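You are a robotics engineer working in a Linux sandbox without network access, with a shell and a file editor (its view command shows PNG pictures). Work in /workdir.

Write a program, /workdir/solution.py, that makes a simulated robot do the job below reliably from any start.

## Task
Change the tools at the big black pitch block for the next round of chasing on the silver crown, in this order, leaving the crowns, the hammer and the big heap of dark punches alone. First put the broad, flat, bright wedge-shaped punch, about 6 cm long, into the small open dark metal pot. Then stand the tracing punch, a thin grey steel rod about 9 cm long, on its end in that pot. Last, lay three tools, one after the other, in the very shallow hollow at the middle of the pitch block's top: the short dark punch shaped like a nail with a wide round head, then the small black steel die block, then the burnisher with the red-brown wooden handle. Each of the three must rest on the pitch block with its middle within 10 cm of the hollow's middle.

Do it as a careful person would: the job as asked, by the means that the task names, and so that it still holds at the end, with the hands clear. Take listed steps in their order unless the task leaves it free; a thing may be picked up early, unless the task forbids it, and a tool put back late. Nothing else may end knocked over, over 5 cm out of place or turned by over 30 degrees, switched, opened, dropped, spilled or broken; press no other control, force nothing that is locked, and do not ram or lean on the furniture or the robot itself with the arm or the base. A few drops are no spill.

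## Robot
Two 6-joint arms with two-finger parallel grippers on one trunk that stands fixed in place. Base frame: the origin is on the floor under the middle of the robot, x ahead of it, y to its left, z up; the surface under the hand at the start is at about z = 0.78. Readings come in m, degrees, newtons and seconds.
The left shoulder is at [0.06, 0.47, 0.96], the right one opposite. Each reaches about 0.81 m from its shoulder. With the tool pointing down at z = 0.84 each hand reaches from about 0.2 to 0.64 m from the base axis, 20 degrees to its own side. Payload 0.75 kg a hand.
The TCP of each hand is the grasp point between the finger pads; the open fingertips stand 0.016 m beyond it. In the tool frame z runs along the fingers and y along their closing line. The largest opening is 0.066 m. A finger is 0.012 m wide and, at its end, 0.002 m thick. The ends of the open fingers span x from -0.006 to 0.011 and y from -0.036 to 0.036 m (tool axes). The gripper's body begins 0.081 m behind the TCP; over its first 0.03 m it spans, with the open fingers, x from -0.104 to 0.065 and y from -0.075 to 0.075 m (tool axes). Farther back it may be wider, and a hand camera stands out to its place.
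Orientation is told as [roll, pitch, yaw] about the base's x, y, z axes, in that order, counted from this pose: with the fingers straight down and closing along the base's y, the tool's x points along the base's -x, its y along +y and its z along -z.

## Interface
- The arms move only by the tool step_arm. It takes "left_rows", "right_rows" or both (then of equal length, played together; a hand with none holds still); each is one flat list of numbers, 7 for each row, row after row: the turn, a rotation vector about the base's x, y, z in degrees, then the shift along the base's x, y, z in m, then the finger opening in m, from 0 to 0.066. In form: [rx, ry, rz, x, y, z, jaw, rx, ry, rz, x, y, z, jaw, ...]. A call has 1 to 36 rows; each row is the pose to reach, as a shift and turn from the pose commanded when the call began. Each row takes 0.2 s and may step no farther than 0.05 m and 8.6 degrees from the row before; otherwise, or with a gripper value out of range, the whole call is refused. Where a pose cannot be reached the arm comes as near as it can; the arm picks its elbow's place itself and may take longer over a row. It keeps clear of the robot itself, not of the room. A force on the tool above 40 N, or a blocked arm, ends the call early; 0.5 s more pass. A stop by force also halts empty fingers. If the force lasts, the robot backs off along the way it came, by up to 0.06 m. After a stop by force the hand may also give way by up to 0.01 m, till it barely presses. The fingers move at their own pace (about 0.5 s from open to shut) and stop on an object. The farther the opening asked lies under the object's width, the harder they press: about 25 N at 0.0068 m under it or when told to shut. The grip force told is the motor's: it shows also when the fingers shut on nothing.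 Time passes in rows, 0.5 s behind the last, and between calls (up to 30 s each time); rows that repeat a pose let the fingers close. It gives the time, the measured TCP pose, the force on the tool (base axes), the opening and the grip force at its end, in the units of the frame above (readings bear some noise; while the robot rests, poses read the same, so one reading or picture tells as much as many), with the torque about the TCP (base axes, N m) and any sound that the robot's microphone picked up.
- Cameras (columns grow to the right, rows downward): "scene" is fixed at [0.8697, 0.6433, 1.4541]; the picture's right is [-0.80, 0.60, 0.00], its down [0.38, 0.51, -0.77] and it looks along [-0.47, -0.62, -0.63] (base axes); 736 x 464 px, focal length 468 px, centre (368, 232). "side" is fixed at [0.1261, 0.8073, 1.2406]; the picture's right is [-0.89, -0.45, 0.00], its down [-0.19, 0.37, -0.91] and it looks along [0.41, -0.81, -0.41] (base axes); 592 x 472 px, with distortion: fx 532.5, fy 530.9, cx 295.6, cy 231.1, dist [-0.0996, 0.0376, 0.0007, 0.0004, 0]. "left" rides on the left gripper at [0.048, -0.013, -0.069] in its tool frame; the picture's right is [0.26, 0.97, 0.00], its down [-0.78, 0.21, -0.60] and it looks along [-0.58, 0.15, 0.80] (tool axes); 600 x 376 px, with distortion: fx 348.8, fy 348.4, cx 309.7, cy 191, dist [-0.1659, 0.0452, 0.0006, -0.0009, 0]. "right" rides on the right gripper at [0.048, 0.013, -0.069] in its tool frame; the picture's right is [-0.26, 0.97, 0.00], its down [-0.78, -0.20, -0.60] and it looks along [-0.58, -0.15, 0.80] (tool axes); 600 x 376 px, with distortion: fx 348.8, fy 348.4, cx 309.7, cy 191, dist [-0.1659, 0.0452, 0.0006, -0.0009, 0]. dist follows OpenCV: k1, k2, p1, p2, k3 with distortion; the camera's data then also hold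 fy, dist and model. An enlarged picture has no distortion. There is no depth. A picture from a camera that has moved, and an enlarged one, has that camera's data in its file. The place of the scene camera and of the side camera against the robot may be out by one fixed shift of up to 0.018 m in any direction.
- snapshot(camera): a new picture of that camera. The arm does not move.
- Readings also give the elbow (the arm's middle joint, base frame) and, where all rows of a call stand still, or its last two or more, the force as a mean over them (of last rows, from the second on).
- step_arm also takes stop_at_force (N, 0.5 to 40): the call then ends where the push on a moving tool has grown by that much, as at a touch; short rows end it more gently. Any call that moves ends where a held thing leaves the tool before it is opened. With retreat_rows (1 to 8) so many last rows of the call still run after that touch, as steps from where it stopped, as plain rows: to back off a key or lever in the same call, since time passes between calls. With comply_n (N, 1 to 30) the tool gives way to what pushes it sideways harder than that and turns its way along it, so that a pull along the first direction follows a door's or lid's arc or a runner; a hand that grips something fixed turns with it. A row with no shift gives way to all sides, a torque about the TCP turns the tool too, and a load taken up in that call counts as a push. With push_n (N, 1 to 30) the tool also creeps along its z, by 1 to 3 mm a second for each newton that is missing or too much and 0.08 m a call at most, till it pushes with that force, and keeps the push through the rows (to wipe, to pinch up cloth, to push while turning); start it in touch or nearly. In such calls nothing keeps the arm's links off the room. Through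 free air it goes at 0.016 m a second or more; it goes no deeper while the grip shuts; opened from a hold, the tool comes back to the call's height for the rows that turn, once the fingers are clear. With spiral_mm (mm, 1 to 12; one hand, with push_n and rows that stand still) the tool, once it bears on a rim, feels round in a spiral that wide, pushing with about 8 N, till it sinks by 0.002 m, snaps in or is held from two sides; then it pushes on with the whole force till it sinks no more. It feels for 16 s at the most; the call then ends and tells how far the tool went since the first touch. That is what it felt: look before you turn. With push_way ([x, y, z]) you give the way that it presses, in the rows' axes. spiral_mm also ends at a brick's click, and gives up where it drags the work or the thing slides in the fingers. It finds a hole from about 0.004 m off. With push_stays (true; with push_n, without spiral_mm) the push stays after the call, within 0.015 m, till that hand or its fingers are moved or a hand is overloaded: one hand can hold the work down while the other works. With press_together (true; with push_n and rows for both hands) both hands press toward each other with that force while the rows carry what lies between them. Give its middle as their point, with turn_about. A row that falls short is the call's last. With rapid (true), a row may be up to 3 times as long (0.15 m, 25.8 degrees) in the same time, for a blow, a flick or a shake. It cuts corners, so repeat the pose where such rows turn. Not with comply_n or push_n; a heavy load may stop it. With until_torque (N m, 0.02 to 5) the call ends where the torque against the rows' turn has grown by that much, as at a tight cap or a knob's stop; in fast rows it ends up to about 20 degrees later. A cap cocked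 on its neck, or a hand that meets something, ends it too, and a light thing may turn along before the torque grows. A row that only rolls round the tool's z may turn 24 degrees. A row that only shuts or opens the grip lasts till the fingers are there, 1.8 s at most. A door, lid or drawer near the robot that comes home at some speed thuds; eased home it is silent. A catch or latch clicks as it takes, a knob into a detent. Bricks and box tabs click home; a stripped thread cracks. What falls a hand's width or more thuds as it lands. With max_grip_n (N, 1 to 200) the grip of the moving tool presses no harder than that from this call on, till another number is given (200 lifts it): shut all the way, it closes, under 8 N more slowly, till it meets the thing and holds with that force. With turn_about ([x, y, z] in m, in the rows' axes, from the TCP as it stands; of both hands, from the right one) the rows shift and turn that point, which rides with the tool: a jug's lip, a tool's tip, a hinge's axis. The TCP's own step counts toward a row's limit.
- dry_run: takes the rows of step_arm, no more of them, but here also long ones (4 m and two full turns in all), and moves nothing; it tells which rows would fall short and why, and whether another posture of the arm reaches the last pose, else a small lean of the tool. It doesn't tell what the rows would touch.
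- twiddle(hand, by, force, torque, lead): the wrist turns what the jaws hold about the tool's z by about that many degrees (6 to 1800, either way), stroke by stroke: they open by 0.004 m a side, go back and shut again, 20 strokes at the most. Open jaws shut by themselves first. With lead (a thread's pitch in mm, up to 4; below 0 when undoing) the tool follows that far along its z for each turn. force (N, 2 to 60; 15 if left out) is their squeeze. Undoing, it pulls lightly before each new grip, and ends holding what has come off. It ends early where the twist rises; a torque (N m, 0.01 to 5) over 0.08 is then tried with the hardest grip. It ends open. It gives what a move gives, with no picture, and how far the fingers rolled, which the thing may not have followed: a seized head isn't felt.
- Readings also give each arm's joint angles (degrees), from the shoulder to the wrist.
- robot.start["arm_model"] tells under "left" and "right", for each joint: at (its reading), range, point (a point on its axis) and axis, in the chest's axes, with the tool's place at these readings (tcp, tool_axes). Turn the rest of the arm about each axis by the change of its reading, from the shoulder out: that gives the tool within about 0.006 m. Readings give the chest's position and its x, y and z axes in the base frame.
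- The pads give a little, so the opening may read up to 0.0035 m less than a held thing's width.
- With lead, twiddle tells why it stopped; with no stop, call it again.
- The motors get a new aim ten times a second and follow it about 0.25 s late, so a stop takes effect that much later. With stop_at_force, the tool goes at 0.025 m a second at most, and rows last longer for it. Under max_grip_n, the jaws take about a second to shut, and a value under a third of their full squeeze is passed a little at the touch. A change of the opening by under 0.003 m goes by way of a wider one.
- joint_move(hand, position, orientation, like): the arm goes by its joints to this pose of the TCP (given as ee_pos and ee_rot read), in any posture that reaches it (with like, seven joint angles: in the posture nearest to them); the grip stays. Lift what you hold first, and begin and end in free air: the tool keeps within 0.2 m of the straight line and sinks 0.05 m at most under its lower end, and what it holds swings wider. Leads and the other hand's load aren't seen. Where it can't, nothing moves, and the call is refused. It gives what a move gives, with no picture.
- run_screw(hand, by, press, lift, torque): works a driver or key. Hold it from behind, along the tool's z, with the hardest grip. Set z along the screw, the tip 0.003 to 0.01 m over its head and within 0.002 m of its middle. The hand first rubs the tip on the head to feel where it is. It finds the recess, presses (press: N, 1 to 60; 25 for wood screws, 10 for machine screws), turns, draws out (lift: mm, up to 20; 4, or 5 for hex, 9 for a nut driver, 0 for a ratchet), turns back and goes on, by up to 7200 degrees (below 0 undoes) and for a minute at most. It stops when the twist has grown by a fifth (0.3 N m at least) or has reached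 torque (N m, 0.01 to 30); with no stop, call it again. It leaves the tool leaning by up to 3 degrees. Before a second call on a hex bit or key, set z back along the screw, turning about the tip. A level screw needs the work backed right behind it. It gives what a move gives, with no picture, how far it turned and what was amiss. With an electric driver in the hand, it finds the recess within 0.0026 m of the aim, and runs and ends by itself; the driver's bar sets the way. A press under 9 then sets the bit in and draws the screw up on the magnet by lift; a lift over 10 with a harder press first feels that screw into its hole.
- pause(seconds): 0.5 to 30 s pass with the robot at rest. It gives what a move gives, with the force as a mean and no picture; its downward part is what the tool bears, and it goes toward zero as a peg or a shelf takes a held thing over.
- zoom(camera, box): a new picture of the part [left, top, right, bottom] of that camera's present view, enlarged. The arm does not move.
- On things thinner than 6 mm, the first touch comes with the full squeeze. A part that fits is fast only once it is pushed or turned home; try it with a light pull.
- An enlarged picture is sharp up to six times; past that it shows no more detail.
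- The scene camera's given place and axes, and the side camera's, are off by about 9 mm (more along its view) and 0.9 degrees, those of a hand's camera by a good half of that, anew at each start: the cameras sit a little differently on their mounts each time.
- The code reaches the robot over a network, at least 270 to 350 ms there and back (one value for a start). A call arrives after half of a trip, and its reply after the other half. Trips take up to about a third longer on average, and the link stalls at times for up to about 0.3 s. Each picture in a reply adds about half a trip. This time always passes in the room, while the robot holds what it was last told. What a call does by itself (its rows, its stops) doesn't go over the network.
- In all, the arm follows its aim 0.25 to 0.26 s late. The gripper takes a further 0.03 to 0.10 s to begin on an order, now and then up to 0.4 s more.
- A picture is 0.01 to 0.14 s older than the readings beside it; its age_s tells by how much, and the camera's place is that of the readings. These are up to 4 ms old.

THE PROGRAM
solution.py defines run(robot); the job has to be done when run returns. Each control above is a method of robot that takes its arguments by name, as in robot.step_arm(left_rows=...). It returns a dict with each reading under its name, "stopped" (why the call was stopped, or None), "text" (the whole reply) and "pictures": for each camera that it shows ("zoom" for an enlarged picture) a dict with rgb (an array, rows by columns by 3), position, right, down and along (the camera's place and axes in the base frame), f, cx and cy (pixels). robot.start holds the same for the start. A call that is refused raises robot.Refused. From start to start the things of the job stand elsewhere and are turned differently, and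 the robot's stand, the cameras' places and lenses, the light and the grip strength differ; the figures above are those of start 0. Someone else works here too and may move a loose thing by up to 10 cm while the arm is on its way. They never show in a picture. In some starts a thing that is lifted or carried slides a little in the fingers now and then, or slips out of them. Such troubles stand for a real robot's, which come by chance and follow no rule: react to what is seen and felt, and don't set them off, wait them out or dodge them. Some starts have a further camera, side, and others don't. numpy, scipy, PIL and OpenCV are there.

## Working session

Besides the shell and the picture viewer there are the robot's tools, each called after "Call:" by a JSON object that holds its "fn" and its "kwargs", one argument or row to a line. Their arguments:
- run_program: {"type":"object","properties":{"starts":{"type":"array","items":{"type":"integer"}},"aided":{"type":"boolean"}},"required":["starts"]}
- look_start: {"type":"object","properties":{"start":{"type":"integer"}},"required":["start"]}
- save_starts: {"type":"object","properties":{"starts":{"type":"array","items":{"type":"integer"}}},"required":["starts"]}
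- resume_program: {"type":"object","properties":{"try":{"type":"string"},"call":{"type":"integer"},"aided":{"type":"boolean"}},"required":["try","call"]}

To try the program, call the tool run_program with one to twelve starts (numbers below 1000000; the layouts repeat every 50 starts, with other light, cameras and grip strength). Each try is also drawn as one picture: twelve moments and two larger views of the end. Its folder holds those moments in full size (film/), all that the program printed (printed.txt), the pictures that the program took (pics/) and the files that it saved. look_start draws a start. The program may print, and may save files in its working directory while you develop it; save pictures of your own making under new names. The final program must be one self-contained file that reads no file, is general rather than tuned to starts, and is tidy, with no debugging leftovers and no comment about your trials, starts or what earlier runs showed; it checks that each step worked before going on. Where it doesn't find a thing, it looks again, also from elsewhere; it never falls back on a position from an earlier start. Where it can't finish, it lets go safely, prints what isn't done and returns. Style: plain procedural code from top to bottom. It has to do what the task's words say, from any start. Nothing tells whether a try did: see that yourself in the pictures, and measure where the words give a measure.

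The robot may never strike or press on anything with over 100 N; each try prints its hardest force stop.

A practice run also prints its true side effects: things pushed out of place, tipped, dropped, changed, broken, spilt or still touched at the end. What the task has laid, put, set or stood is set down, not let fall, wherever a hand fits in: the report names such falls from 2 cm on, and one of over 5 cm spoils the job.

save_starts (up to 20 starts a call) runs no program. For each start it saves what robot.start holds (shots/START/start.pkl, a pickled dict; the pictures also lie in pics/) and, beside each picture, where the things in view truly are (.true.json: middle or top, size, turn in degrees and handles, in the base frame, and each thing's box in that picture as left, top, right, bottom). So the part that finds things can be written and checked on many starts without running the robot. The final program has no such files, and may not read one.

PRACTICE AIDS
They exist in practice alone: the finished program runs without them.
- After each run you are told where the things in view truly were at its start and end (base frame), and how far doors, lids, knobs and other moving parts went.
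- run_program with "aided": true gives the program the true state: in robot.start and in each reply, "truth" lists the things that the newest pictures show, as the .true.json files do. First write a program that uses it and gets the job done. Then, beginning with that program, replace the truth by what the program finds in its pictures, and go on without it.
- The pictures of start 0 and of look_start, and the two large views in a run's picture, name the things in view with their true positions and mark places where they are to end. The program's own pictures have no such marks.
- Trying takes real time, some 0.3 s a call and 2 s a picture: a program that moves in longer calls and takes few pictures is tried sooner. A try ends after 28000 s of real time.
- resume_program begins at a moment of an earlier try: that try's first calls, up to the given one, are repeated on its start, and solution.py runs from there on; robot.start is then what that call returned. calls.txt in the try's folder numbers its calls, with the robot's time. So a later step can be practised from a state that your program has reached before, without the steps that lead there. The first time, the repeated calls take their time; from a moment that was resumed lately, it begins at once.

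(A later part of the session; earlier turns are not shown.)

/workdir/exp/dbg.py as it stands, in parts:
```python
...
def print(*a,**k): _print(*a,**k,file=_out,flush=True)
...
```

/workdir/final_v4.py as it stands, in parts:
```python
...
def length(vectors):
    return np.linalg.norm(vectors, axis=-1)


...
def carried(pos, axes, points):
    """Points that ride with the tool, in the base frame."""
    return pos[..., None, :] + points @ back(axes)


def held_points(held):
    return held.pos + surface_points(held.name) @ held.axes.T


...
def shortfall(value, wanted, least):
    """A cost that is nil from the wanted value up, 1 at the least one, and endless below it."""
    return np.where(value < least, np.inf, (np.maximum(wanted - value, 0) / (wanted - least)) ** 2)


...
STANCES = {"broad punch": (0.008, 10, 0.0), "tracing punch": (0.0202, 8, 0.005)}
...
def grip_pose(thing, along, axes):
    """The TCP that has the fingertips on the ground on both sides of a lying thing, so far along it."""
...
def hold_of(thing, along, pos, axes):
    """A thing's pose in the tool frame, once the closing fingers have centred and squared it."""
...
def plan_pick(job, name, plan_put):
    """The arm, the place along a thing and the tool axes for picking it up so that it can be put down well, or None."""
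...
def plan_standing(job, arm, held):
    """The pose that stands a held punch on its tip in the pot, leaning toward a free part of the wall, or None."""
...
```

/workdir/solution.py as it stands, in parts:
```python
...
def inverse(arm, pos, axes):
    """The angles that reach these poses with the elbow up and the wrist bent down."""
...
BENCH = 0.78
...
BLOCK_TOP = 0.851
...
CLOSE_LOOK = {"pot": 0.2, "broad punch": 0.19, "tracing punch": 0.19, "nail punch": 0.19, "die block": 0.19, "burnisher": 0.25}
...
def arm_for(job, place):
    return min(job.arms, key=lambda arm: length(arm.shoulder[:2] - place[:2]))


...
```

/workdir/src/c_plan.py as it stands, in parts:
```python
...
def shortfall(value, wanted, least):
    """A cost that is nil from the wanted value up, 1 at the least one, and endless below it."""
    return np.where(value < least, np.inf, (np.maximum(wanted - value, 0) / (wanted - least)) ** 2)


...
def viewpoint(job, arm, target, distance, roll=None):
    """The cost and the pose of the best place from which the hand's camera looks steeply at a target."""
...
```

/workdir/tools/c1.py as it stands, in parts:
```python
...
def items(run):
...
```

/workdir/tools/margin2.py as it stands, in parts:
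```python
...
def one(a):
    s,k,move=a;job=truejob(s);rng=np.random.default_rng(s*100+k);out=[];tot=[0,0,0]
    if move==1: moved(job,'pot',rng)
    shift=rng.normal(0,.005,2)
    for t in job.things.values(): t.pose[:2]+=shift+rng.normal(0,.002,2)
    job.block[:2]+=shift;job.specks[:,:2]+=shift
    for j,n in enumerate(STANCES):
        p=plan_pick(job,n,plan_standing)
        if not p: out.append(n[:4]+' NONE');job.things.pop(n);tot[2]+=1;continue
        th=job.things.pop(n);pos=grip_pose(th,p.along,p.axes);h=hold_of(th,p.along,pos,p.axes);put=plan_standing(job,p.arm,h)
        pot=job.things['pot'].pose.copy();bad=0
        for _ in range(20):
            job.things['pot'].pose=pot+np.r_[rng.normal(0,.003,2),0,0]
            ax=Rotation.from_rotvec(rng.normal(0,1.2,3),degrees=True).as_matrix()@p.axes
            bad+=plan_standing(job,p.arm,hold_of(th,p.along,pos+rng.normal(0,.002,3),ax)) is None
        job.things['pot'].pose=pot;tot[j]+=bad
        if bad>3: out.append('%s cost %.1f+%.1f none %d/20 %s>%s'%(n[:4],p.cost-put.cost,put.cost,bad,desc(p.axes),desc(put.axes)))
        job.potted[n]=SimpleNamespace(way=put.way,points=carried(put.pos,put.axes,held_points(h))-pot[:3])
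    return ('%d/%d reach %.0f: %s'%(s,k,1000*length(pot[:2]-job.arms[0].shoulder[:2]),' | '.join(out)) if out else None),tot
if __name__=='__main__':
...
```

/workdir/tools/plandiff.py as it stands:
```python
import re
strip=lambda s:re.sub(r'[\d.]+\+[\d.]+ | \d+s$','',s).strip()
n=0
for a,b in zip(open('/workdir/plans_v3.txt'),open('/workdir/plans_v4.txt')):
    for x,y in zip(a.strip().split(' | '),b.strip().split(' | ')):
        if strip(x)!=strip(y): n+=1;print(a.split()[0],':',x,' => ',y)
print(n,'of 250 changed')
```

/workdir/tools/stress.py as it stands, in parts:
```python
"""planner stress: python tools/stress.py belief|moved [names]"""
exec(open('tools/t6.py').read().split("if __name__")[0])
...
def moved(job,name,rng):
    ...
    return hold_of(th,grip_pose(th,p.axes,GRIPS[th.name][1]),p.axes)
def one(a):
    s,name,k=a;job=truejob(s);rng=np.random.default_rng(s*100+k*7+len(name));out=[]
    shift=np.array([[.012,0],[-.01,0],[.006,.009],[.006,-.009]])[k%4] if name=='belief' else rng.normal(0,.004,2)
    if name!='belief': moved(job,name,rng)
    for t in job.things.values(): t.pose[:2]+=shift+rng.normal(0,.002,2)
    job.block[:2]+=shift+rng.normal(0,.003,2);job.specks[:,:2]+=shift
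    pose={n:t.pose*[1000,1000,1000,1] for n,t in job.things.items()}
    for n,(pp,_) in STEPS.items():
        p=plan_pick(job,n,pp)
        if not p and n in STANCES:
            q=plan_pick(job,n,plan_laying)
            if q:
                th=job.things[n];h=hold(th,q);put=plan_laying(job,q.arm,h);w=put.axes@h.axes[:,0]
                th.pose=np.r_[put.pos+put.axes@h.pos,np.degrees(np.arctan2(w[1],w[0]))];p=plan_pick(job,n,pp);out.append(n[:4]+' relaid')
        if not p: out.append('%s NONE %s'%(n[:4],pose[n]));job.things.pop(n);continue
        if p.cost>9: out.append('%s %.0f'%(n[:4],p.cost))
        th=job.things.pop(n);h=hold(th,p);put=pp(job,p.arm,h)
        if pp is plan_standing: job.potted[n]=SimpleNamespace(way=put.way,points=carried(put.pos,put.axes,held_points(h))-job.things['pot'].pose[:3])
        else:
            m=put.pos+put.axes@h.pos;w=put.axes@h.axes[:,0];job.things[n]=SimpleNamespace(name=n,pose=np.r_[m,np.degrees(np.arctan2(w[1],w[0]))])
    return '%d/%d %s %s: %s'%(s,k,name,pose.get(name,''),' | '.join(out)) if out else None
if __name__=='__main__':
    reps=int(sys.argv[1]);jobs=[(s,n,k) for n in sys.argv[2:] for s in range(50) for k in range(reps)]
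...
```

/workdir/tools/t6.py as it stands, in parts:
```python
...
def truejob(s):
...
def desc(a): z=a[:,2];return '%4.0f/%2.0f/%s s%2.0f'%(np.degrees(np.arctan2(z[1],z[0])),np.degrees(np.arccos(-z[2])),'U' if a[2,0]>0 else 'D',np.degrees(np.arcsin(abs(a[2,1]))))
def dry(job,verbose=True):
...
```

```bash
cd /workdir && cat > tools/margin3.py <<'EOF'
"""planner variants against measured deviations: python tools/margin3.py VARIANT REPS MODE(0 all,1 pot moved,2 far pots)"""
exec(open('tools/stress.py').read().split("def one(a)")[0])
SRC=open('final_v3.py').read()
def sub(a,b):
    global SRC
    assert SRC.count(a)==1,a;SRC=SRC.replace(a,b)
V=sys.argv[1]
if V=='v4': SRC=open('final_v4.py').read()
if V[0]=='B':
    w,p=V[1:].split('_')
    sub("    return np.where(value < least, np.inf, (np.maximum(wanted - value, 0) / (wanted - least)) ** 2)",
        "    share = np.maximum(wanted - value, 0) / (wanted - least)\n    return np.where(value < least, np.inf, share ** 2 + %s * np.minimum(share, 1) ** %s)"%(w,p))
exec(SRC)
def one(a):
    s,k,move=a;job=truejob(s);rng=np.random.default_rng(s*100+k);out=[];tot=[0,0,0,0]
    if move==1: moved(job,'pot',rng)
    job.things['pot'].pose[:2]+=(rng.uniform(-.004,.017) if move==2 else rng.normal(0,.005)),rng.normal(0,.002)
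    for j,n in enumerate(STANCES):
        job.things[n].pose+=np.r_[rng.normal(0,.002,3),rng.normal(0,1)]
        p=plan_pick(job,n,plan_standing)
        if not p: out.append(n[:4]+' NONE');job.things.pop(n);tot[2]+=1;continue
        th=job.things.pop(n);pos=grip_pose(th,p.along,p.axes);h=hold_of(th,p.along,pos,p.axes);put=plan_standing(job,p.arm,h)
        pot=job.things['pot'].pose.copy();bad=0;tot[3]+=put.axes[2,0]<0
        for _ in range(20):
            job.things['pot'].pose=pot+np.r_[rng.normal(0,.001,2),0,0]
            ax=Rotation.from_rotvec(rng.normal(0,.4,3),degrees=True).as_matrix()@p.axes
            bad+=plan_standing(job,p.arm,hold_of(th,p.along,pos+np.r_[rng.normal(0,.0012,2),.00175],ax)) is None
        job.things['pot'].pose=pot;tot[j]+=bad
        if bad>3: out.append('%s cost %.1f+%.1f none %d/20 %s>%s'%(n[:4],p.cost-put.cost,put.cost,bad,desc(p.axes),desc(put.axes)))
        job.potted[n]=SimpleNamespace(way=put.way,points=carried(put.pos,put.axes,held_points(h))-pot[:3])
    return ('%d/%d reach %.0f: %s'%(s,k,1000*length(pot[:2]-job.arms[0].shoulder[:2]),' | '.join(out)) if out else None),tot
if __name__=='__main__':
    move=int(sys.argv[3])
    if move==9:
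        for s in range(50): print(s,' | '.join(dry(truejob(s))))
        sys.exit()
    jobs=[(s,k,move) for s in ((18,47) if move==2 else range(50)) for k in range(int(sys.argv[2]))];T=np.zeros(4);worst=0
    with mp.Pool(2) as P:
        for o,t in P.imap(one,jobs):
            T+=t;worst+=max(t[:2])>=10
            if o and len(sys.argv)>4: print(o,flush=True)
    print(V,len(jobs),'cases; refused broad %.1f%% rod %.1f%%, cases >=50%% refused %d, no pick %d, camera-down puts %d'%(T[0]/len(jobs)*5,T[1]/len(jobs)*5,worst,T[2],T[3]))
EOF
export OMP_NUM_THREADS=1; for v in v3 v4 B4_16 B4_30 B10_40; do python tools/margin3.py $v 30 2; done
for v in B4_16 B4_30 B10_40; do python tools/margin3.py $v 1 9 > plans_v4.txt; echo $v; python tools/plandiff.py | tail -1; done
```

```text
v3 60 cases; refused broad 36.6% rod 0.0%, cases >=50% refused 15, no pick 0, camera-down puts 0
v4 60 cases; refused broad 14.9% rod 0.1%, cases >=50% refused 12, no pick 0, camera-down puts 0
B4_16 60 cases; refused broad 2.7% rod 0.0%, cases >=50% refused 0, no pick 0, camera-down puts 0
B4_30 60 cases; refused broad 2.8% rod 0.0%, cases >=50% refused 0, no pick 0, camera-down puts 0
B10_40 60 cases; refused broad 2.8% rod 0.0%, cases >=50% refused 0, no pick 0, camera-down puts 0
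B4_16
15 of 250 changed
B4_30
13 of 250 changed
B10_40
8 of 250 changed
```

```bash
cd /workdir && export OMP_NUM_THREADS=1; python tools/plandiff.py; for v in v3 B10_40; do python tools/margin3.py $v 3 0 v;  python tools/margin3.py $v 3 1 v | grep -v NONE; done; python tools/margin3.py B10_40 12 2 v
```

```text
3 : nail l1 0.9+2.9    1/12/D s 0> -30/26/D s 0[-10.  70.]  =>  nail l1 2.5+1.3  -19/24/D s 0> -45/38/D s 0[-20. -10.]
3 : die  l0 0.7+1.4   64/36/D s 0> -30/36/D s 0[30. 50.]  =>  die  l0 0.5+0.3 -116/30/D s 0> -45/30/D s 0[10. 70.]
3 : burn r-20 0.1+0.0  -19/18/D s 0>  45/18/D s 0[  0. -40.]  =>  burn r-20 0.1+0.1  -19/18/D s 0>  30/18/D s 0[  0. -50.]
16 : nail l1 0.9+2.9    5/12/D s 0> -30/26/D s 0[-10.  70.]  =>  nail l1 2.5+1.3  -15/24/D s 0> -45/38/D s 0[-20. -10.]
16 : die  l0 0.2+1.8 -121/24/D s 0> -45/38/D s 0[30. 40.]  =>  die  l0 0.2+0.3 -121/30/D s 0> -45/30/D s 0[10. 70.]
18 : 18 broa l-20 0.2+3.0  -90/24/D s 0>  10/54/U s 0 w10  =>  18 broa l-20 0.2+3.0  -90/30/D s 0>  10/48/U s 0 w10
46 : burn r-20 0.0+0.2 -142/ 6/U s 0>  15/ 6/U s 0[  0. -60.]  =>  burn r-20 0.0+0.2 -142/ 6/D s 0>  30/ 6/D s 0[  0. -60.]
47 : 47 broa l-20 0.2+3.1  -90/24/D s 0> -20/54/U s 0 w340  =>  47 broa l-20 0.2+3.4  -90/30/D s 0> -20/48/U s 0 w340
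8 of 250 changed
18/2 reach 728: broa cost 0.2+3.2 none 13/20  -91/24/D s 0>  10/54/U s 0
47/2 reach 732: broa cost 0.2+3.6 none 8/20  -88/24/D s 0> -20/54/U s 0
v3 150 cases; refused broad 0.7% rod 0.0%, cases >=50% refused 1, no pick 0, camera-down puts 0
9/2 reach 734: broa cost 0.8+3.7 none 8/20  -91/24/D s 0> -20/54/U s 0
10/1 reach 744: broa cost 0.2+4.9 none 11/20  -90/24/D s 0>   0/54/U s 0
27/1 reach 746: broa cost 3.0+3.1 none 17/20  -81/49/D s10>  10/50/U s 0
39/1 reach 730: broa cost 0.2+3.3 none 6/20  -89/24/D s 0> -20/54/U s 0
42/0 reach 735: broa cost 0.2+4.0 none 6/20  -90/24/D s 0> -10/54/U s 0
v3 150 cases; refused broad 2.2% rod 0.1%, cases >=50% refused 3, no pick 6, camera-down puts 2
B10_40 150 cases; refused broad 0.0% rod 0.0%, cases >=50% refused 0, no pick 0, camera-down puts 0
B10_40 150 cases; refused broad 0.7% rod 0.0%, cases >=50% refused 1, no pick 6, camera-down puts 3
B10_40 24 cases; refused broad 2.9% rod 0.0%, cases >=50% refused 0, no pick 0, camera-down puts 0
```

```bash
cd /workdir && export OMP_NUM_THREADS=1; cp src_ctx7b/*.py src/ && cat src/*.py | cmp - final_v3.py && python - <<'EOF' || exit 1
f='src/c_plan.py';s=open(f).read()
old='''    """A cost that is nil from the wanted value up, 1 at the least one, and endless below it."""
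    return np.where(value < least, np.inf, (np.maximum(wanted - value, 0) / (wanted - least)) ** 2)
'''
new='''    """A cost that is nil from the wanted value up and endless below the least one. It soars near that, so plans keep some play."""
    share = np.clip((wanted - value) / (wanted - least), 0, 1)
    return np.where(value < least, np.inf, share ** 2 + 10 * share ** 40)
'''
assert s.count(old)==1;open(f,'w').write(s.replace(old,new))
EOF
tools/build.sh; diff solution.py final_v3.py; awk 'length>140' solution.py | wc -l
cat > tools/m4.py <<'EOF'
exec(open('tools/t6.py').read().split("\nif __name__")[0])
def poses(src,s):
    exec(open(src).read(),globals());job=truejob(s);full=dict(job.things);block=job.block;job.block=None;job.things={};out=[]
    for arm in job.arms[::-1]:
        sp=[((x,arm.shoulder[1]-y*arm.side,BENCH),.34,r*arm.side) for x,y,r in [(0.44,0.1,0),(0.64,0.1,0),(0.55,0.08,80),(0.48,0.1,150),(0.64,0.1,-80),(0.5,0.08,-150)]]
        sp+=[((x,y*arm.side,BLOCK_TOP),f,r*arm.side) for x,y,f,r in [(0.5,0.04,0.42,-150),(0.48,0.05,0.3,-60),(0.5,0.0,0.36,20)]]
        for t,d,r in sp:
            c,p,a=viewpoint(job,arm,np.array(t),d,r);arm.q=inverse(arm,p,a);out.append(arm.q)
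    job.block=block;job.things=full
    for n,t in full.items():
        arm=arm_for(job,t.pose);c,p,a=viewpoint(job,arm,t.pose[:3],CLOSE_LOOK[n]);arm.q=inverse(arm,p,a);out.append(arm.q)
    return np.array(out)
D=np.array([np.abs(poses('final_v3.py',s)-poses('solution.py',s)).max(1)>.1 for s in range(50)])
print('viewpoints changed, survey',D[:,:18].sum(0),'close looks',D[:,18:].sum(0))
EOF
python tools/m4.py; timeout 500 python tools/stress.py 4 belief | tail -20
```

```text
1214 solution.py
595,597c595,596
<     """A cost that is nil from the wanted value up and endless below the least one. It soars near that, so plans keep some play."""
<     share = np.clip((wanted - value) / (wanted - least), 0, 1)
<     return np.where(value < least, np.inf, share ** 2 + 10 * share ** 40)
---
>     """A cost that is nil from the wanted value up, 1 at the least one, and endless below it."""
>     return np.where(value < least, np.inf, (np.maximum(wanted - value, 0) / (wanted - least)) ** 2)
0
viewpoints changed, survey [0 0 0 0 0 0 0 0 0 0 0 0 0 0 0 0 0 0] close looks [0 0 0 0 0 0]
41/2 belief : burn 9
42/0 belief : burn 11
42/2 belief : burn 11
200
```

```bash
cd /workdir && cp solution.py final_v5.py && cp -r src src_ctx8; cat tools/ends.py
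```

```text
"""measures pasted end states: lines 'start pot0x pot0y potx poty bx by bz rx ry rz hx hy nx ny dx dy ux uy' in mm"""
import sys,numpy as np
for l in sys.stdin:
    if not l.strip(): continue
    s,*v=map(float,l.split());v=np.array(v);d=lambda a,b:np.hypot(*(a-b))
    p0,p,b,r,h,n,di,u=v[0:2],v[2:4],v[4:7],v[7:10],v[10:12],v[12:14],v[14:16],v[16:18]
    print('%d pot moved %.0f | broad r%.0f z%.0f rod r%.0f z%.0f | nail %.0f die %.0f burnisher %.0f'%(s,d(p0,p),d(b[:2],p),b[2],d(r[:2],p),r[2],d(n,h),d(di,h),d(u,h)))
```

Call:
{"fn": "run_program", "kwargs": {
  "starts": [647,618,603,616,646,697,668,600,601,604,605,607]
}}

```text
start 647: the program ran to its end; ended at 574 s after 272 calls; force stops 0; side effects: none; picture: runs/058_start647/film.png
truly, at the start (base frame, m): broad punch middle [0.53, 0.13, 0.854], turned -90.0 degrees; punch pot middle [0.784, 0.406, 0.807], turned 140.0 degrees; tracing punch middle [0.49, 0.01, 0.854], turned -90.0 degrees; punch pot top [0.784, 0.406, 0.784], turned 140.0 degrees; doming punch middle [0.573, 0.426, 0.785], turned 22.0 degrees; pitch block hollow top [0.605, 0.072, 0.842], turned 90.0 degrees; steel die block middle [0.45, 0.409, 0.788], turned 59.0 degrees; burnisher middle [0.77, -0.276, 0.788], turned 4.0 degrees; pitch block middle [0.568, 0.073, 0.819], turned 90.0 degrees
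truly, at the end (base frame, m): broad punch middle [0.799, 0.407, 0.813], turned 176.0 degrees; punch pot middle [0.782, 0.407, 0.807], turned 139.0 degrees; tracing punch middle [0.762, 0.421, 0.824], turned -28.0 degrees; punch pot top [0.782, 0.407, 0.784], turned 139.0 degrees; doming punch middle [0.577, 0.079, 0.847], turned 120.0 degrees; pitch block hollow top [0.605, 0.072, 0.842], turned 90.0 degrees; steel die block middle [0.613, 0.138, 0.85], turned 151.0 degrees; burnisher middle [0.602, 0.019, 0.862], turned 45.0 degrees; scale tare button middle [0.644, 0.585, 0.799], slid to -0.0 (shut 0.0, open 0.002)
truly, parts that move: scale tare button slides from 0 (shut) to 2 (open) mm: -0 at the start, -0 to -0 on the way, -0 at the end; far left upper drawer slides from 0 (shut) to 340 (open) mm: 0 at the start, 0 to 0 on the way, 0 at the end; middle left upper drawer slides from 0 (shut) to 340 (open) mm: 0 at the start, 0 to 0 on the way, 0 at the end
The left arm stopped: stopped in row 6 (left hand): the held thing left the tool; the commanded pose is now the measured one
The broad punch slipped out of the fingers.
All tools are changed.

start 618: the program ran to its end; ended at 436 s after 218 calls; force stops 0; side effects: none; picture: runs/058_start618/film.png
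truly, at the start (base frame, m): broad punch middle [0.53, 0.08, 0.854], turned -90.0 degrees; punch pot middle [0.782, 0.407, 0.807], turned -51.0 degrees; tracing punch middle [0.49, -0.04, 0.854], turned -90.0 degrees; punch pot top [0.782, 0.407, 0.784], turned -51.0 degrees; doming punch middle [0.554, 0.349, 0.785], turned 108.0 degrees; pitch block hollow top [0.605, 0.022, 0.842], turned 90.0 degrees; steel die block middle [0.445, 0.318, 0.788], turned 59.0 degrees; burnisher middle [0.541, -0.322, 0.788], turned 150.0 degrees; pitch block middle [0.568, 0.023, 0.819], turned 90.0 degrees
truly, at the end (base frame, m): broad punch middle [0.791, 0.406, 0.812], turned 164.0 degrees; punch pot middle [0.778, 0.41, 0.807], turned -52.0 degrees; tracing punch middle [0.758, 0.423, 0.824], turned -53.0 degrees; punch pot top [0.778, 0.41, 0.784], turned -52.0 degrees; doming punch middle [0.585, 0.016, 0.847], turned 150.0 degrees; pitch block hollow top [0.605, 0.022, 0.842], turned 90.0 degrees; steel die block middle [0.614, 0.089, 0.85], turned 134.0 degrees; burnisher middle [0.565, -0.043, 0.869], turned 14.0 degrees; scale tare button middle [0.644, 0.535, 0.799], slid to -0.0 (shut 0.0, open 0.002)
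truly, parts that move: scale tare button slides from 0 (shut) to 2 (open) mm: -0 at the start, -0 to -0 on the way, -0 at the end; middle left upper drawer slides from 0 (shut) to 340 (open) mm: 0 at the start, 0 to 0 on the way, 0 at the end; far left upper drawer slides from 0 (shut) to 340 (open) mm: 0 at the start, 0 to 0 on the way, 0 at the end; middle left lower drawer slides from 0 (shut) to 340 (open) mm: 0 at the start, 0 to 0 on the way, 0 at the end; far left lower drawer slides from 0 (shut) to 340 (open) mm: 0 at the start, 0 to 0 on the way, 0 at the end
All tools are changed.

start 603: the program ran to its end; ended at 448 s after 222 calls; force stops 0; side effects: none; picture: runs/058_start603/film.png
truly, at the start (base frame, m): broad punch middle [0.48, 0.03, 0.854], turned -90.0 degrees; punch pot middle [0.684, 0.313, 0.807], turned -24.0 degrees; tracing punch middle [0.44, -0.09, 0.854], turned -90.0 degrees; punch pot top [0.684, 0.313, 0.784], turned -24.0 degrees; doming punch middle [0.54, 0.295, 0.785], turned 1.0 degrees; pitch block hollow top [0.555, -0.028, 0.842], turned 90.0 degrees; steel die block middle [0.393, 0.368, 0.788], turned 154.0 degrees; burnisher middle [0.668, -0.369, 0.788], turned -19.0 degrees; pitch block middle [0.518, -0.027, 0.819], turned 90.0 degrees; scale tare button middle [0.594, 0.485, 0.799], slid to -0.0 (shut 0.0, open 0.002)
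truly, at the end (base frame, m): broad punch middle [0.692, 0.307, 0.812], turned 140.0 degrees; punch pot middle [0.681, 0.316, 0.807], turned -22.0 degrees; tracing punch middle [0.667, 0.335, 0.824], turned -51.0 degrees; punch pot top [0.681, 0.316, 0.784], turned -22.0 degrees; doming punch middle [0.534, -0.018, 0.847], turned -1.0 degrees; pitch block hollow top [0.555, -0.028, 0.842], turned 90.0 degrees; steel die block middle [0.564, 0.043, 0.85], turned -135.0 degrees; burnisher middle [0.553, -0.067, 0.861], turned 45.0 degrees; scale tare button middle [0.594, 0.485, 0.799], slid to -0.0 (shut 0.0, open 0.002); scale middle [0.68, 0.54, 0.789], turned -90.0 degrees
truly, parts that move: scale tare button slides from 0 (shut) to 2 (open) mm: -0 at the start, -0 to -0 on the way, -0 at the end; middle left upper drawer slides from 0 (shut) to 340 (open) mm: 0 at the start, 0 to 0 on the way, 0 at the end
All tools are changed.

start 616: the program ran to its end; ended at 417 s after 222 calls; force stops 0; side effects: none; picture: runs/058_start616/film.png
truly, at the start (base frame, m): broad punch middle [0.48, 0.03, 0.854], turned -90.0 degrees; punch pot middle [0.63, 0.388, 0.807], turned 39.0 degrees; tracing punch middle [0.44, -0.09, 0.854], turned -90.0 degrees; punch pot top [0.63, 0.388, 0.784], turned 39.0 degrees; doming punch middle [0.533, 0.298, 0.785], turned 5.0 degrees; pitch block hollow top [0.555, -0.028, 0.842], turned 90.0 degrees; steel die block middle [0.407, 0.373, 0.788], turned 59.0 degrees; burnisher middle [0.559, -0.412, 0.788], turned 95.0 degrees; pitch block middle [0.518, -0.027, 0.819], turned 90.0 degrees; silver offcut middle [0.544, 0.005, 0.843], turned 90.0 degrees
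truly, at the end (base frame, m): broad punch middle [0.643, 0.391, 0.814], turned -163.0 degrees; punch pot middle [0.626, 0.386, 0.807], turned 37.0 degrees; tracing punch middle [0.602, 0.379, 0.824], turned 18.0 degrees; punch pot top [0.626, 0.386, 0.784], turned 37.0 degrees; doming punch middle [0.532, -0.02, 0.847], turned -37.0 degrees; pitch block hollow top [0.555, -0.028, 0.842], turned 90.0 degrees; steel die block middle [0.564, 0.043, 0.85], turned 150.0 degrees; burnisher middle [0.553, -0.07, 0.862], turned 30.0 degrees; scale tare button middle [0.594, 0.485, 0.799], slid to -0.0 (shut 0.0, open 0.002); scale middle [0.68, 0.54, 0.789], turned -90.0 degrees
truly, parts that move: scale tare button slides from 0 (shut) to 2 (open) mm: -0 at the start, -0 to -0 on the way, -0 at the end; far left upper drawer slides from 0 (shut) to 340 (open) mm: 0 at the start, 0 to 0 on the way, 0 at the end
All tools are changed.

start 646: the program ran to its end; ended at 435 s after 222 calls; force stops 0; side effects: none; picture: runs/058_start646/film.png
truly, at the start (base frame, m): broad punch middle [0.43, 0.03, 0.854], turned -90.0 degrees; punch pot middle [0.521, 0.357, 0.807], turned -127.0 degrees; tracing punch middle [0.39, -0.09, 0.854], turned -90.0 degrees; punch pot top [0.521, 0.357, 0.784], turned -127.0 degrees; doming punch middle [0.353, 0.362, 0.785], turned -85.0 degrees; pitch block hollow top [0.505, -0.028, 0.842], turned 90.0 degrees; steel die block middle [0.313, 0.377, 0.788], turned 73.0 degrees; burnisher middle [0.488, -0.547, 0.788], turned -142.0 degrees; pitch block middle [0.468, -0.027, 0.819], turned 90.0 degrees; silver offcut middle [0.494, 0.005, 0.843], turned 90.0 degrees
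truly, at the end (base frame, m): broad punch middle [0.526, 0.349, 0.812], turned 121.0 degrees; punch pot middle [0.52, 0.361, 0.807], turned -125.0 degrees; tracing punch middle [0.508, 0.383, 0.824], turned -60.0 degrees; punch pot top [0.52, 0.361, 0.784], turned -125.0 degrees; doming punch middle [0.504, -0.04, 0.847], turned 134.0 degrees; pitch block hollow top [0.505, -0.028, 0.842], turned 90.0 degrees; steel die block middle [0.512, 0.044, 0.85], turned 150.0 degrees; burnisher middle [0.501, -0.086, 0.862], turned 1.0 degrees; scale tare button middle [0.544, 0.485, 0.799], slid to -0.0 (shut 0.0, open 0.002); scale middle [0.63, 0.54, 0.789], turned -90.0 degrees
truly, parts that move: scale tare button slides from 0 (shut) to 2 (open) mm: -0 at the start, -0 to -0 on the way, -0 at the end; far left upper drawer slides from 0 (shut) to 340 (open) mm: 0 at the start, 0 to 0 on the way, 0 at the end; middle left upper drawer slides from 0 (shut) to 340 (open) mm: 0 at the start, 0 to 0 on the way, 0 at the end
All tools are changed.

start 697: the program ran to its end; ended at 439 s after 217 calls; force stops 0; side effects: none; picture: runs/058_start697/film.png
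truly, at the start (base frame, m): broad punch middle [0.53, 0.13, 0.854], turned -90.0 degrees; punch pot middle [0.784, 0.406, 0.807], turned 140.0 degrees; tracing punch middle [0.49, 0.01, 0.854], turned -90.0 degrees; punch pot top [0.784, 0.406, 0.784], turned 140.0 degrees; doming punch middle [0.573, 0.426, 0.785], turned 22.0 degrees; pitch block hollow top [0.605, 0.072, 0.842], turned 90.0 degrees; steel die block middle [0.45, 0.409, 0.788], turned 59.0 degrees; burnisher middle [0.77, -0.276, 0.788], turned 4.0 degrees; pitch block middle [0.568, 0.073, 0.819], turned 90.0 degrees; middle left upper drawer middle [0.527, -0.125, 0.637], slid to 0.0 (shut 0.0, open 0.34)
truly, at the end (base frame, m): broad punch middle [0.799, 0.401, 0.814], turned 164.0 degrees; punch pot middle [0.781, 0.407, 0.807], turned 138.0 degrees; tracing punch middle [0.76, 0.42, 0.824], turned -33.0 degrees; punch pot top [0.781, 0.407, 0.784], turned 138.0 degrees; doming punch middle [0.577, 0.08, 0.847], turned 117.0 degrees; pitch block hollow top [0.605, 0.072, 0.842], turned 90.0 degrees; steel die block middle [0.624, 0.135, 0.85], turned 134.0 degrees; burnisher middle [0.592, 0.02, 0.862], turned 47.0 degrees; scale tare button middle [0.644, 0.585, 0.799], slid to -0.0 (shut 0.0, open 0.002)
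truly, parts that move: middle left upper drawer slides from 0 (shut) to 340 (open) mm: 0 at the start, 0 to 0 on the way, 0 at the end; scale tare button slides from 0 (shut) to 2 (open) mm: -0 at the start, -0 to -0 on the way, -0 at the end; far left upper drawer slides from 0 (shut) to 340 (open) mm: 0 at the start, 0 to 0 on the way, 0 at the end; far left lower drawer slides from 0 (shut) to 340 (open) mm: 0 at the start, 0 to 0 on the way, 0 at the end
All tools are changed.

start 668: the program ran to its end; ended at 443 s after 223 calls; force stops 0; side effects: none; picture: runs/058_start668/film.png
truly, at the start (base frame, m): broad punch middle [0.53, 0.08, 0.854], turned -90.0 degrees; punch pot middle [0.782, 0.407, 0.807], turned -51.0 degrees; tracing punch middle [0.49, -0.04, 0.854], turned -90.0 degrees; punch pot top [0.782, 0.407, 0.784], turned -51.0 degrees; doming punch middle [0.555, 0.348, 0.785], turned 108.0 degrees; pitch block hollow top [0.605, 0.022, 0.842], turned 90.0 degrees; steel die block middle [0.445, 0.318, 0.788], turned 59.0 degrees; burnisher middle [0.541, -0.322, 0.788], turned 150.0 degrees; pitch block middle [0.568, 0.023, 0.819], turned 90.0 degrees; silver offcut middle [0.594, 0.055, 0.843], turned 90.0 degrees; scale tare button middle [0.644, 0.535, 0.799], slid to -0.0 (shut 0.0, open 0.002); far left upper drawer middle [0.527, 0.395, 0.637], slid to 0.0 (shut 0.0, open 0.34)
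truly, at the end (base frame, m): broad punch middle [0.796, 0.404, 0.814], turned 166.0 degrees; punch pot middle [0.779, 0.409, 0.807], turned -50.0 degrees; tracing punch middle [0.759, 0.423, 0.824], turned -31.0 degrees; punch pot top [0.779, 0.409, 0.784], turned -50.0 degrees; doming punch middle [0.579, 0.017, 0.847], turned 132.0 degrees; pitch block hollow top [0.605, 0.022, 0.842], turned 90.0 degrees; steel die block middle [0.618, 0.086, 0.85], turned 134.0 degrees; burnisher middle [0.565, -0.043, 0.869], turned 15.0 degrees; scale tare button middle [0.644, 0.535, 0.799], slid to -0.0 (shut 0.0, open 0.002)
truly, parts that move: scale tare button slides from 0 (shut) to 2 (open) mm: -0 at the start, -0 to -0 on the way, -0 at the end; far left upper drawer slides from 0 (shut) to 340 (open) mm: 0 at the start, 0 to 0 on the way, 0 at the end; middle left upper drawer slides from 0 (shut) to 340 (open) mm: 0 at the start, 0 to 0 on the way, 0 at the end
All tools are changed.

start 600: the program ran to its end; ended at 417 s after 219 calls; force stops 0; side effects: none; picture: runs/058_start600/film.png
truly, at the start (base frame, m): broad punch middle [0.48, 0.08, 0.854], turned -90.0 degrees; punch pot middle [0.586, 0.401, 0.807], turned 0.0 degrees; tracing punch middle [0.44, -0.04, 0.854], turned -90.0 degrees; punch pot top [0.586, 0.401, 0.784], turned 0.0 degrees; doming punch middle [0.51, 0.427, 0.785], turned 22.0 degrees; pitch block hollow top [0.555, 0.022, 0.842], turned 90.0 degrees; steel die block middle [0.343, 0.358, 0.788], turned -91.0 degrees; burnisher middle [0.491, -0.498, 0.788], turned -105.0 degrees; pitch block middle [0.518, 0.023, 0.819], turned 90.0 degrees; silver offcut middle [0.544, 0.055, 0.843],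 turned 90.0 degrees
truly, at the end (base frame, m): broad punch middle [0.592, 0.396, 0.812], turned 138.0 degrees; punch pot middle [0.581, 0.406, 0.807], turned -2.0 degrees; tracing punch middle [0.567, 0.425, 0.824], turned -49.0 degrees; punch pot top [0.581, 0.406, 0.784], turned -2.0 degrees; doming punch middle [0.559, 0.007, 0.848], turned -24.0 degrees; pitch block hollow top [0.555, 0.022, 0.842], turned 90.0 degrees; steel die block middle [0.569, 0.087, 0.85], turned -45.0 degrees; burnisher middle [0.545, -0.043, 0.863], turned 15.0 degrees; scale tare button middle [0.594, 0.535, 0.799], slid to -0.0 (shut 0.0, open 0.002)
truly, parts that move: scale tare button slides from 0 (shut) to 2 (open) mm: -0 at the start, -0 to -0 on the way, -0 at the end
All tools are changed.

start 601: the program ran to its end; ended at 431 s after 214 calls; force stops 0; side effects: none; picture: runs/058_start601/film.png
truly, at the start (base frame, m): broad punch middle [0.48, 0.08, 0.854], turned -90.0 degrees; punch pot middle [0.633, 0.37, 0.807], turned -151.0 degrees; tracing punch middle [0.44, -0.04, 0.854], turned -90.0 degrees; punch pot top [0.633, 0.37, 0.784], turned -151.0 degrees; doming punch middle [0.45, 0.31, 0.785], turned -28.0 degrees; pitch block hollow top [0.555, 0.022, 0.842], turned 90.0 degrees; steel die block middle [0.395, 0.421, 0.788], turned 27.0 degrees; burnisher middle [0.487, -0.424, 0.788], turned 178.0 degrees; pitch block middle [0.518, 0.023, 0.819], turned 90.0 degrees; wooden box lid middle [0.638, -0.934, 0.841], turned to -0.0 degrees (shut 0.0, open 100.0); pointed punch middle [0.725, -0.731, 0.782], turned 135.0 degrees
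truly, at the end (base frame, m): broad punch middle [0.638, 0.364, 0.812], turned 125.0 degrees; punch pot middle [0.63, 0.375, 0.807], turned -149.0 degrees; tracing punch middle [0.616, 0.394, 0.824], turned -47.0 degrees; punch pot top [0.63, 0.375, 0.784], turned -149.0 degrees; doming punch middle [0.546, 0.009, 0.847], turned -49.0 degrees; pitch block hollow top [0.555, 0.022, 0.842], turned 90.0 degrees; steel die block middle [0.565, 0.09, 0.85], turned 149.0 degrees; burnisher middle [0.538, -0.04, 0.864], turned 15.0 degrees; scale tare button middle [0.594, 0.535, 0.799], slid to -0.0 (shut 0.0, open 0.002)
truly, parts that move: wooden box lid turns from 0 (shut) to 100 (open) degrees: -0 at the start, -0 to -0 on the way, -0 at the end; scale tare button slides from 0 (shut) to 2 (open) mm: -0 at the start, -0 to -0 on the way, -0 at the end; far left upper drawer slides from 0 (shut) to 340 (open) mm: 0 at the start, 0 to 0 on the way, 0 at the end
All tools are changed.

start 604: the program ran to its end; ended at 443 s after 222 calls; force stops 0; side effects: none; picture: runs/058_start604/film.png
truly, at the start (base frame, m): broad punch middle [0.48, 0.03, 0.854], turned -90.0 degrees; punch pot middle [0.701, 0.291, 0.807], turned 27.0 degrees; tracing punch middle [0.44, -0.09, 0.854], turned -90.0 degrees; punch pot top [0.701, 0.291, 0.784], turned 27.0 degrees; doming punch middle [0.506, 0.283, 0.785], turned -100.0 degrees; pitch block hollow top [0.555, -0.028, 0.842], turned 90.0 degrees; steel die block middle [0.364, 0.267, 0.788], turned 19.0 degrees; burnisher middle [0.498, -0.54, 0.788], turned -142.0 degrees; pitch block middle [0.518, -0.027, 0.819], turned 90.0 degrees; silver offcut middle [0.544, 0.005, 0.843],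 turned 90.0 degrees; middle left upper drawer middle [0.477, -0.225, 0.637], slid to 0.0 (shut 0.0, open 0.34)
truly, at the end (base frame, m): broad punch middle [0.709, 0.284, 0.812], turned 134.0 degrees; punch pot middle [0.699, 0.293, 0.807], turned 28.0 degrees; tracing punch middle [0.682, 0.31, 0.824], turned -52.0 degrees; punch pot top [0.699, 0.293, 0.784], turned 28.0 degrees; doming punch middle [0.531, -0.031, 0.847], turned -49.0 degrees; pitch block hollow top [0.555, -0.028, 0.842], turned 90.0 degrees; steel die block middle [0.565, 0.041, 0.85], turned -45.0 degrees; burnisher middle [0.549, -0.08, 0.862], turned 15.0 degrees; scale tare button middle [0.594, 0.485, 0.799], slid to -0.0 (shut 0.0, open 0.002); scale middle [0.68, 0.54, 0.789], turned -90.0 degrees
truly, parts that move: middle left upper drawer slides from 0 (shut) to 340 (open) mm: 0 at the start, 0 to 0 on the way, 0 at the end; scale tare button slides from 0 (shut) to 2 (open) mm: -0 at the start, -0 to -0 on the way, -0 at the end; far left upper drawer slides from 0 (shut) to 340 (open) mm: 0 at the start, 0 to 0 on the way, 0 at the end; far left lower drawer slides from 0 (shut) to 340 (open) mm: 0 at the start, 0 to 0 on the way, 0 at the end
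All tools are changed.

start 605: the program ran to its end; ended at 427 s after 221 calls; force stops 0; side effects: none; picture: runs/058_start605/film.png
truly, at the start (base frame, m): broad punch middle [0.43, 0.08, 0.854], turned -90.0 degrees; punch pot middle [0.565, 0.444, 0.807], turned -139.0 degrees; tracing punch middle [0.39, -0.04, 0.854], turned -90.0 degrees; punch pot top [0.565, 0.444, 0.784], turned -139.0 degrees; doming punch middle [0.495, 0.351, 0.785], turned 133.0 degrees; pitch block hollow top [0.505, 0.022, 0.842], turned 90.0 degrees; steel die block middle [0.306, 0.397, 0.788], turned -13.0 degrees; burnisher middle [0.474, -0.504, 0.788], turned -149.0 degrees; pitch block middle [0.468, 0.023, 0.819], turned 90.0 degrees
truly, at the end (base frame, m): broad punch middle [0.572, 0.438, 0.812], turned 139.0 degrees; punch pot middle [0.562, 0.447, 0.807], turned -140.0 degrees; tracing punch middle [0.543, 0.463, 0.824], turned -39.0 degrees; punch pot top [0.562, 0.447, 0.784], turned -140.0 degrees; doming punch middle [0.503, 0.014, 0.847], turned 165.0 degrees; pitch block hollow top [0.505, 0.022, 0.842], turned 90.0 degrees; steel die block middle [0.514, 0.091, 0.85], turned 165.0 degrees; burnisher middle [0.504, -0.037, 0.862], turned 16.0 degrees; scale tare button middle [0.544, 0.535, 0.799], slid to -0.0 (shut 0.0, open 0.002); far left upper drawer middle [0.427, 0.395, 0.637], slid to 0.0 (shut 0.0, open 0.34); scale middle [0.63, 0.59, 0.789], turned -90.0 degrees
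truly, parts that move: scale tare button slides from 0 (shut) to 2 (open) mm: -0 at the start, -0 to -0 on the way, -0 at the end; far left upper drawer slides from 0 (shut) to 340 (open) mm: 0 at the start, 0 to 0 on the way, 0 at the end; far left lower drawer slides from 0 (shut) to 340 (open) mm: 0 at the start, 0 to 0 on the way, 0 at the end
All tools are changed.

start 607: the program ran to its end; ended at 410 s after 222 calls; force stops 0; side effects: none; picture: runs/058_start607/film.png
truly, at the start (base frame, m): broad punch middle [0.48, 0.13, 0.854], turned -90.0 degrees; punch pot middle [0.76, 0.397, 0.807], turned 105.0 degrees; tracing punch middle [0.44, 0.01, 0.854], turned -90.0 degrees; punch pot top [0.76, 0.397, 0.784], turned 105.0 degrees; doming punch middle [0.532, 0.448, 0.785], turned 94.0 degrees; pitch block hollow top [0.555, 0.072, 0.842], turned 90.0 degrees; steel die block middle [0.397, 0.409, 0.788], turned 1.0 degrees; burnisher middle [0.508, -0.485, 0.788], turned -66.0 degrees; pitch block middle [0.518, 0.073, 0.819], turned 90.0 degrees; silver offcut middle [0.544, 0.105, 0.843], turned 90.0 degrees; scale tare button middle [0.594, 0.585, 0.799], slid to -0.0 (shut 0.0, open 0.002); middle left upper drawer middle [0.477, -0.125, 0.637], slid to 0.0 (shut 0.0, open 0.34)
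truly, at the end (base frame, m): broad punch middle [0.774, 0.392, 0.814], turned 159.0 degrees; punch pot middle [0.757, 0.399, 0.807], turned 106.0 degrees; tracing punch middle [0.735, 0.41, 0.824], turned -31.0 degrees; punch pot top [0.757, 0.399, 0.784], turned 106.0 degrees; doming punch middle [0.555, 0.06, 0.847], turned 150.0 degrees; pitch block hollow top [0.555, 0.072, 0.842], turned 90.0 degrees; steel die block middle [0.563, 0.145, 0.85], turned -29.0 degrees; burnisher middle [0.565, 0.013, 0.861], turned 31.0 degrees; scale tare button middle [0.594, 0.585, 0.799], slid to -0.0 (shut 0.0, open 0.002); silver offcut middle [0.544, 0.105, 0.843], turned 90.0 degrees
truly, parts that move: scale tare button slides from 0 (shut) to 2 (open) mm: -0 at the start, -0 to -0 on the way, -0 at the end; middle left upper drawer slides from 0 (shut) to 340 (open) mm: 0 at the start, 0 to 0 on the way, 0 at the end
All tools are changed.
```

```bash
cd /workdir && cmp solution.py final_v5.py && echo "solution.py = final_v5"; python tools/ends.py <<'EOF' | tee v5_results.txt
647 784 406 782 407 799 407 813 762 421 824 605 72 577 79 613 138 602 19
618 782 407 778 410 791 406 812 758 423 824 605 22 585 16 614 89 565 -43
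603 684 313 681 316 692 307 812 667 335 824 555 -28 534 -18 564 43 553 -67
616 630 388 626 386 643 391 814 602 379 824 555 -28 532 -20 564 43 553 -70
646 521 357 520 361 526 349 812 508 383 824 505 -28 504 -40 512 44 501 -86
697 784 406 781 407 799 401 814 760 420 824 605 72 577 80 624 135 592 20
668 782 407 779 409 796 404 814 759 423 824 605 22 579 17 618 86 565 -43
600 586 401 581 406 592 396 812 567 425 824 555 22 559 7 569 87 545 -43
601 633 370 630 375 638 364 812 616 394 824 555 22 546 9 565 90 538 -40
604 701 291 699 293 709 284 812 682 310 824 555 -28 531 -31 565 41 549 -80
605 565 444 562 447 572 438 812 543 463 824 505 22 503 14 514 91 504 -37
607 760 397 757 399 774 392 814 735 410 824 555 72 555 60 563 145 565 13
EOF
sed -n 44,135p runs/058_start647/calls.txt | awk '{printf "%s:%s:%s ", $1,$2,substr($4,1,4)}'; echo; ls runs/058_start647/pics/*.png | xargs -n1 basename | tr '\n' ' '
```

```text
solution.py = final_v5
647 pot moved 2 | broad r17 z813 rod r24 z824 | nail 29 die 66 burnisher 53
618 pot moved 5 | broad r14 z812 rod r24 z824 | nail 21 die 68 burnisher 76
603 pot moved 4 | broad r14 z812 rod r24 z824 | nail 23 die 72 burnisher 39
616 pot moved 4 | broad r18 z814 rod r25 z824 | nail 24 die 72 burnisher 42
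646 pot moved 4 | broad r13 z812 rod r25 z824 | nail 12 die 72 burnisher 58
697 pot moved 3 | broad r19 z814 rod r25 z824 | nail 29 die 66 burnisher 54
668 pot moved 4 | broad r18 z814 rod r24 z824 | nail 26 die 65 burnisher 76
600 pot moved 7 | broad r15 z812 rod r24 z824 | nail 16 die 66 burnisher 66
601 pot moved 6 | broad r14 z812 rod r24 z824 | nail 16 die 69 burnisher 64
604 pot moved 3 | broad r13 z812 rod r24 z824 | nail 24 die 70 burnisher 52
605 pot moved 4 | broad r13 z812 rod r25 z824 | nail 8 die 70 burnisher 59
607 pot moved 4 | broad r18 z814 rod r25 z824 | nail 12 die 73 burnisher 60
44:125.1:snap 45:130.4:step 46:130.8:snap 47:134.4:step 48:138.9:step 49:139.3:snap 50:144.7:step 51:147.6:step 52:147.9:snap 53:153.6:step 54:154.0:snap 55:159.1:step 56:162.2:step 57:162.6:snap 58:166.2:step 59:171.1:step 60:171.5:snap 61:176.8:step 62:180.3:step 63:180.7:snap 64:184.7:step 65:189.8:step 66:190.1:snap 67:196.1:step 68:198.9:step 69:199.3:snap 70:202.4:step 71:207.5:step 72:207.9:snap 73:214.3:step 74:214.6:snap 75:220.2:step 76:220.6:snap 77:224.7:step 78:225.0:snap 79:231.7:step 80:232.1:snap 81:234.6:step 82:236.1:step 83:237.4:step 84:238.4:step 85:239.5:step 86:240.7:step 87:241.7:step 88:242.8:step 89:243.9:step 90:245.0:step 91:246.2:step 92:248.0:step 93:250.2:step 94:252.1:step 95:253.2:join 96:254.8:step 97:260.5:step 98:260.9:snap 99:265.7:step 100:266.1:snap 101:269.3:step 102:269.7:snap 103:274.9:step 104:275.2:snap 105:277.9:step 106:279.7:step 107:281.4:step 108:282.5:step 109:283.6:step 110:284.7:step 111:285.8:step 112:286.8:step 113:287.9:step 114:289.0:step 115:290.9:step 116:293.0:step 117:299.5:step 118:299.9:snap 119:303.1:step 120:304.9:step 121:307.2:step 122:308.3:step 123:309.4:step 124:310.4:step 125:311.5:step 126:312.6:step 127:313.8:step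 128:314.8:step 129:315.2:snap 130:316.7:step 131:319.0:step 132:321.9:step 133:324.0:step 134:324.3:snap 135:327.0:step 
000_left.png 000_right.png 000_scene.png 000_side.png 006_right.png 008_right.png 011_right.png 013_right.png 017_right.png 020_right.png 022_right.png 025_right.png 027_right.png 032_left.png 034_left.png 037_left.png 039_left.png 043_left.png 046_left.png 048_left.png 051_left.png 053_left.png 057_left.png 059_left.png 063_right.png 067_left.png 070_left.png 074_right.png 078_left.png 081_right.png 085_left.png 089_right.png 093_left.png 095_left.png 098_left.png 100_left.png 102_left.png 123_left.png 125_left.png 127_left.png 130_left.png 145_left.png 157_left.png 163_left.png 165_left.png 167_left.png 169_left.png 184_left.png 196_left.png 202_left.png 204_left.png 206_left.png 241_left.png 244_left.png 246_left.png 277_left.png 280_right.png 282_right.png 305_left.png 308_left.png 310_left.png 
```

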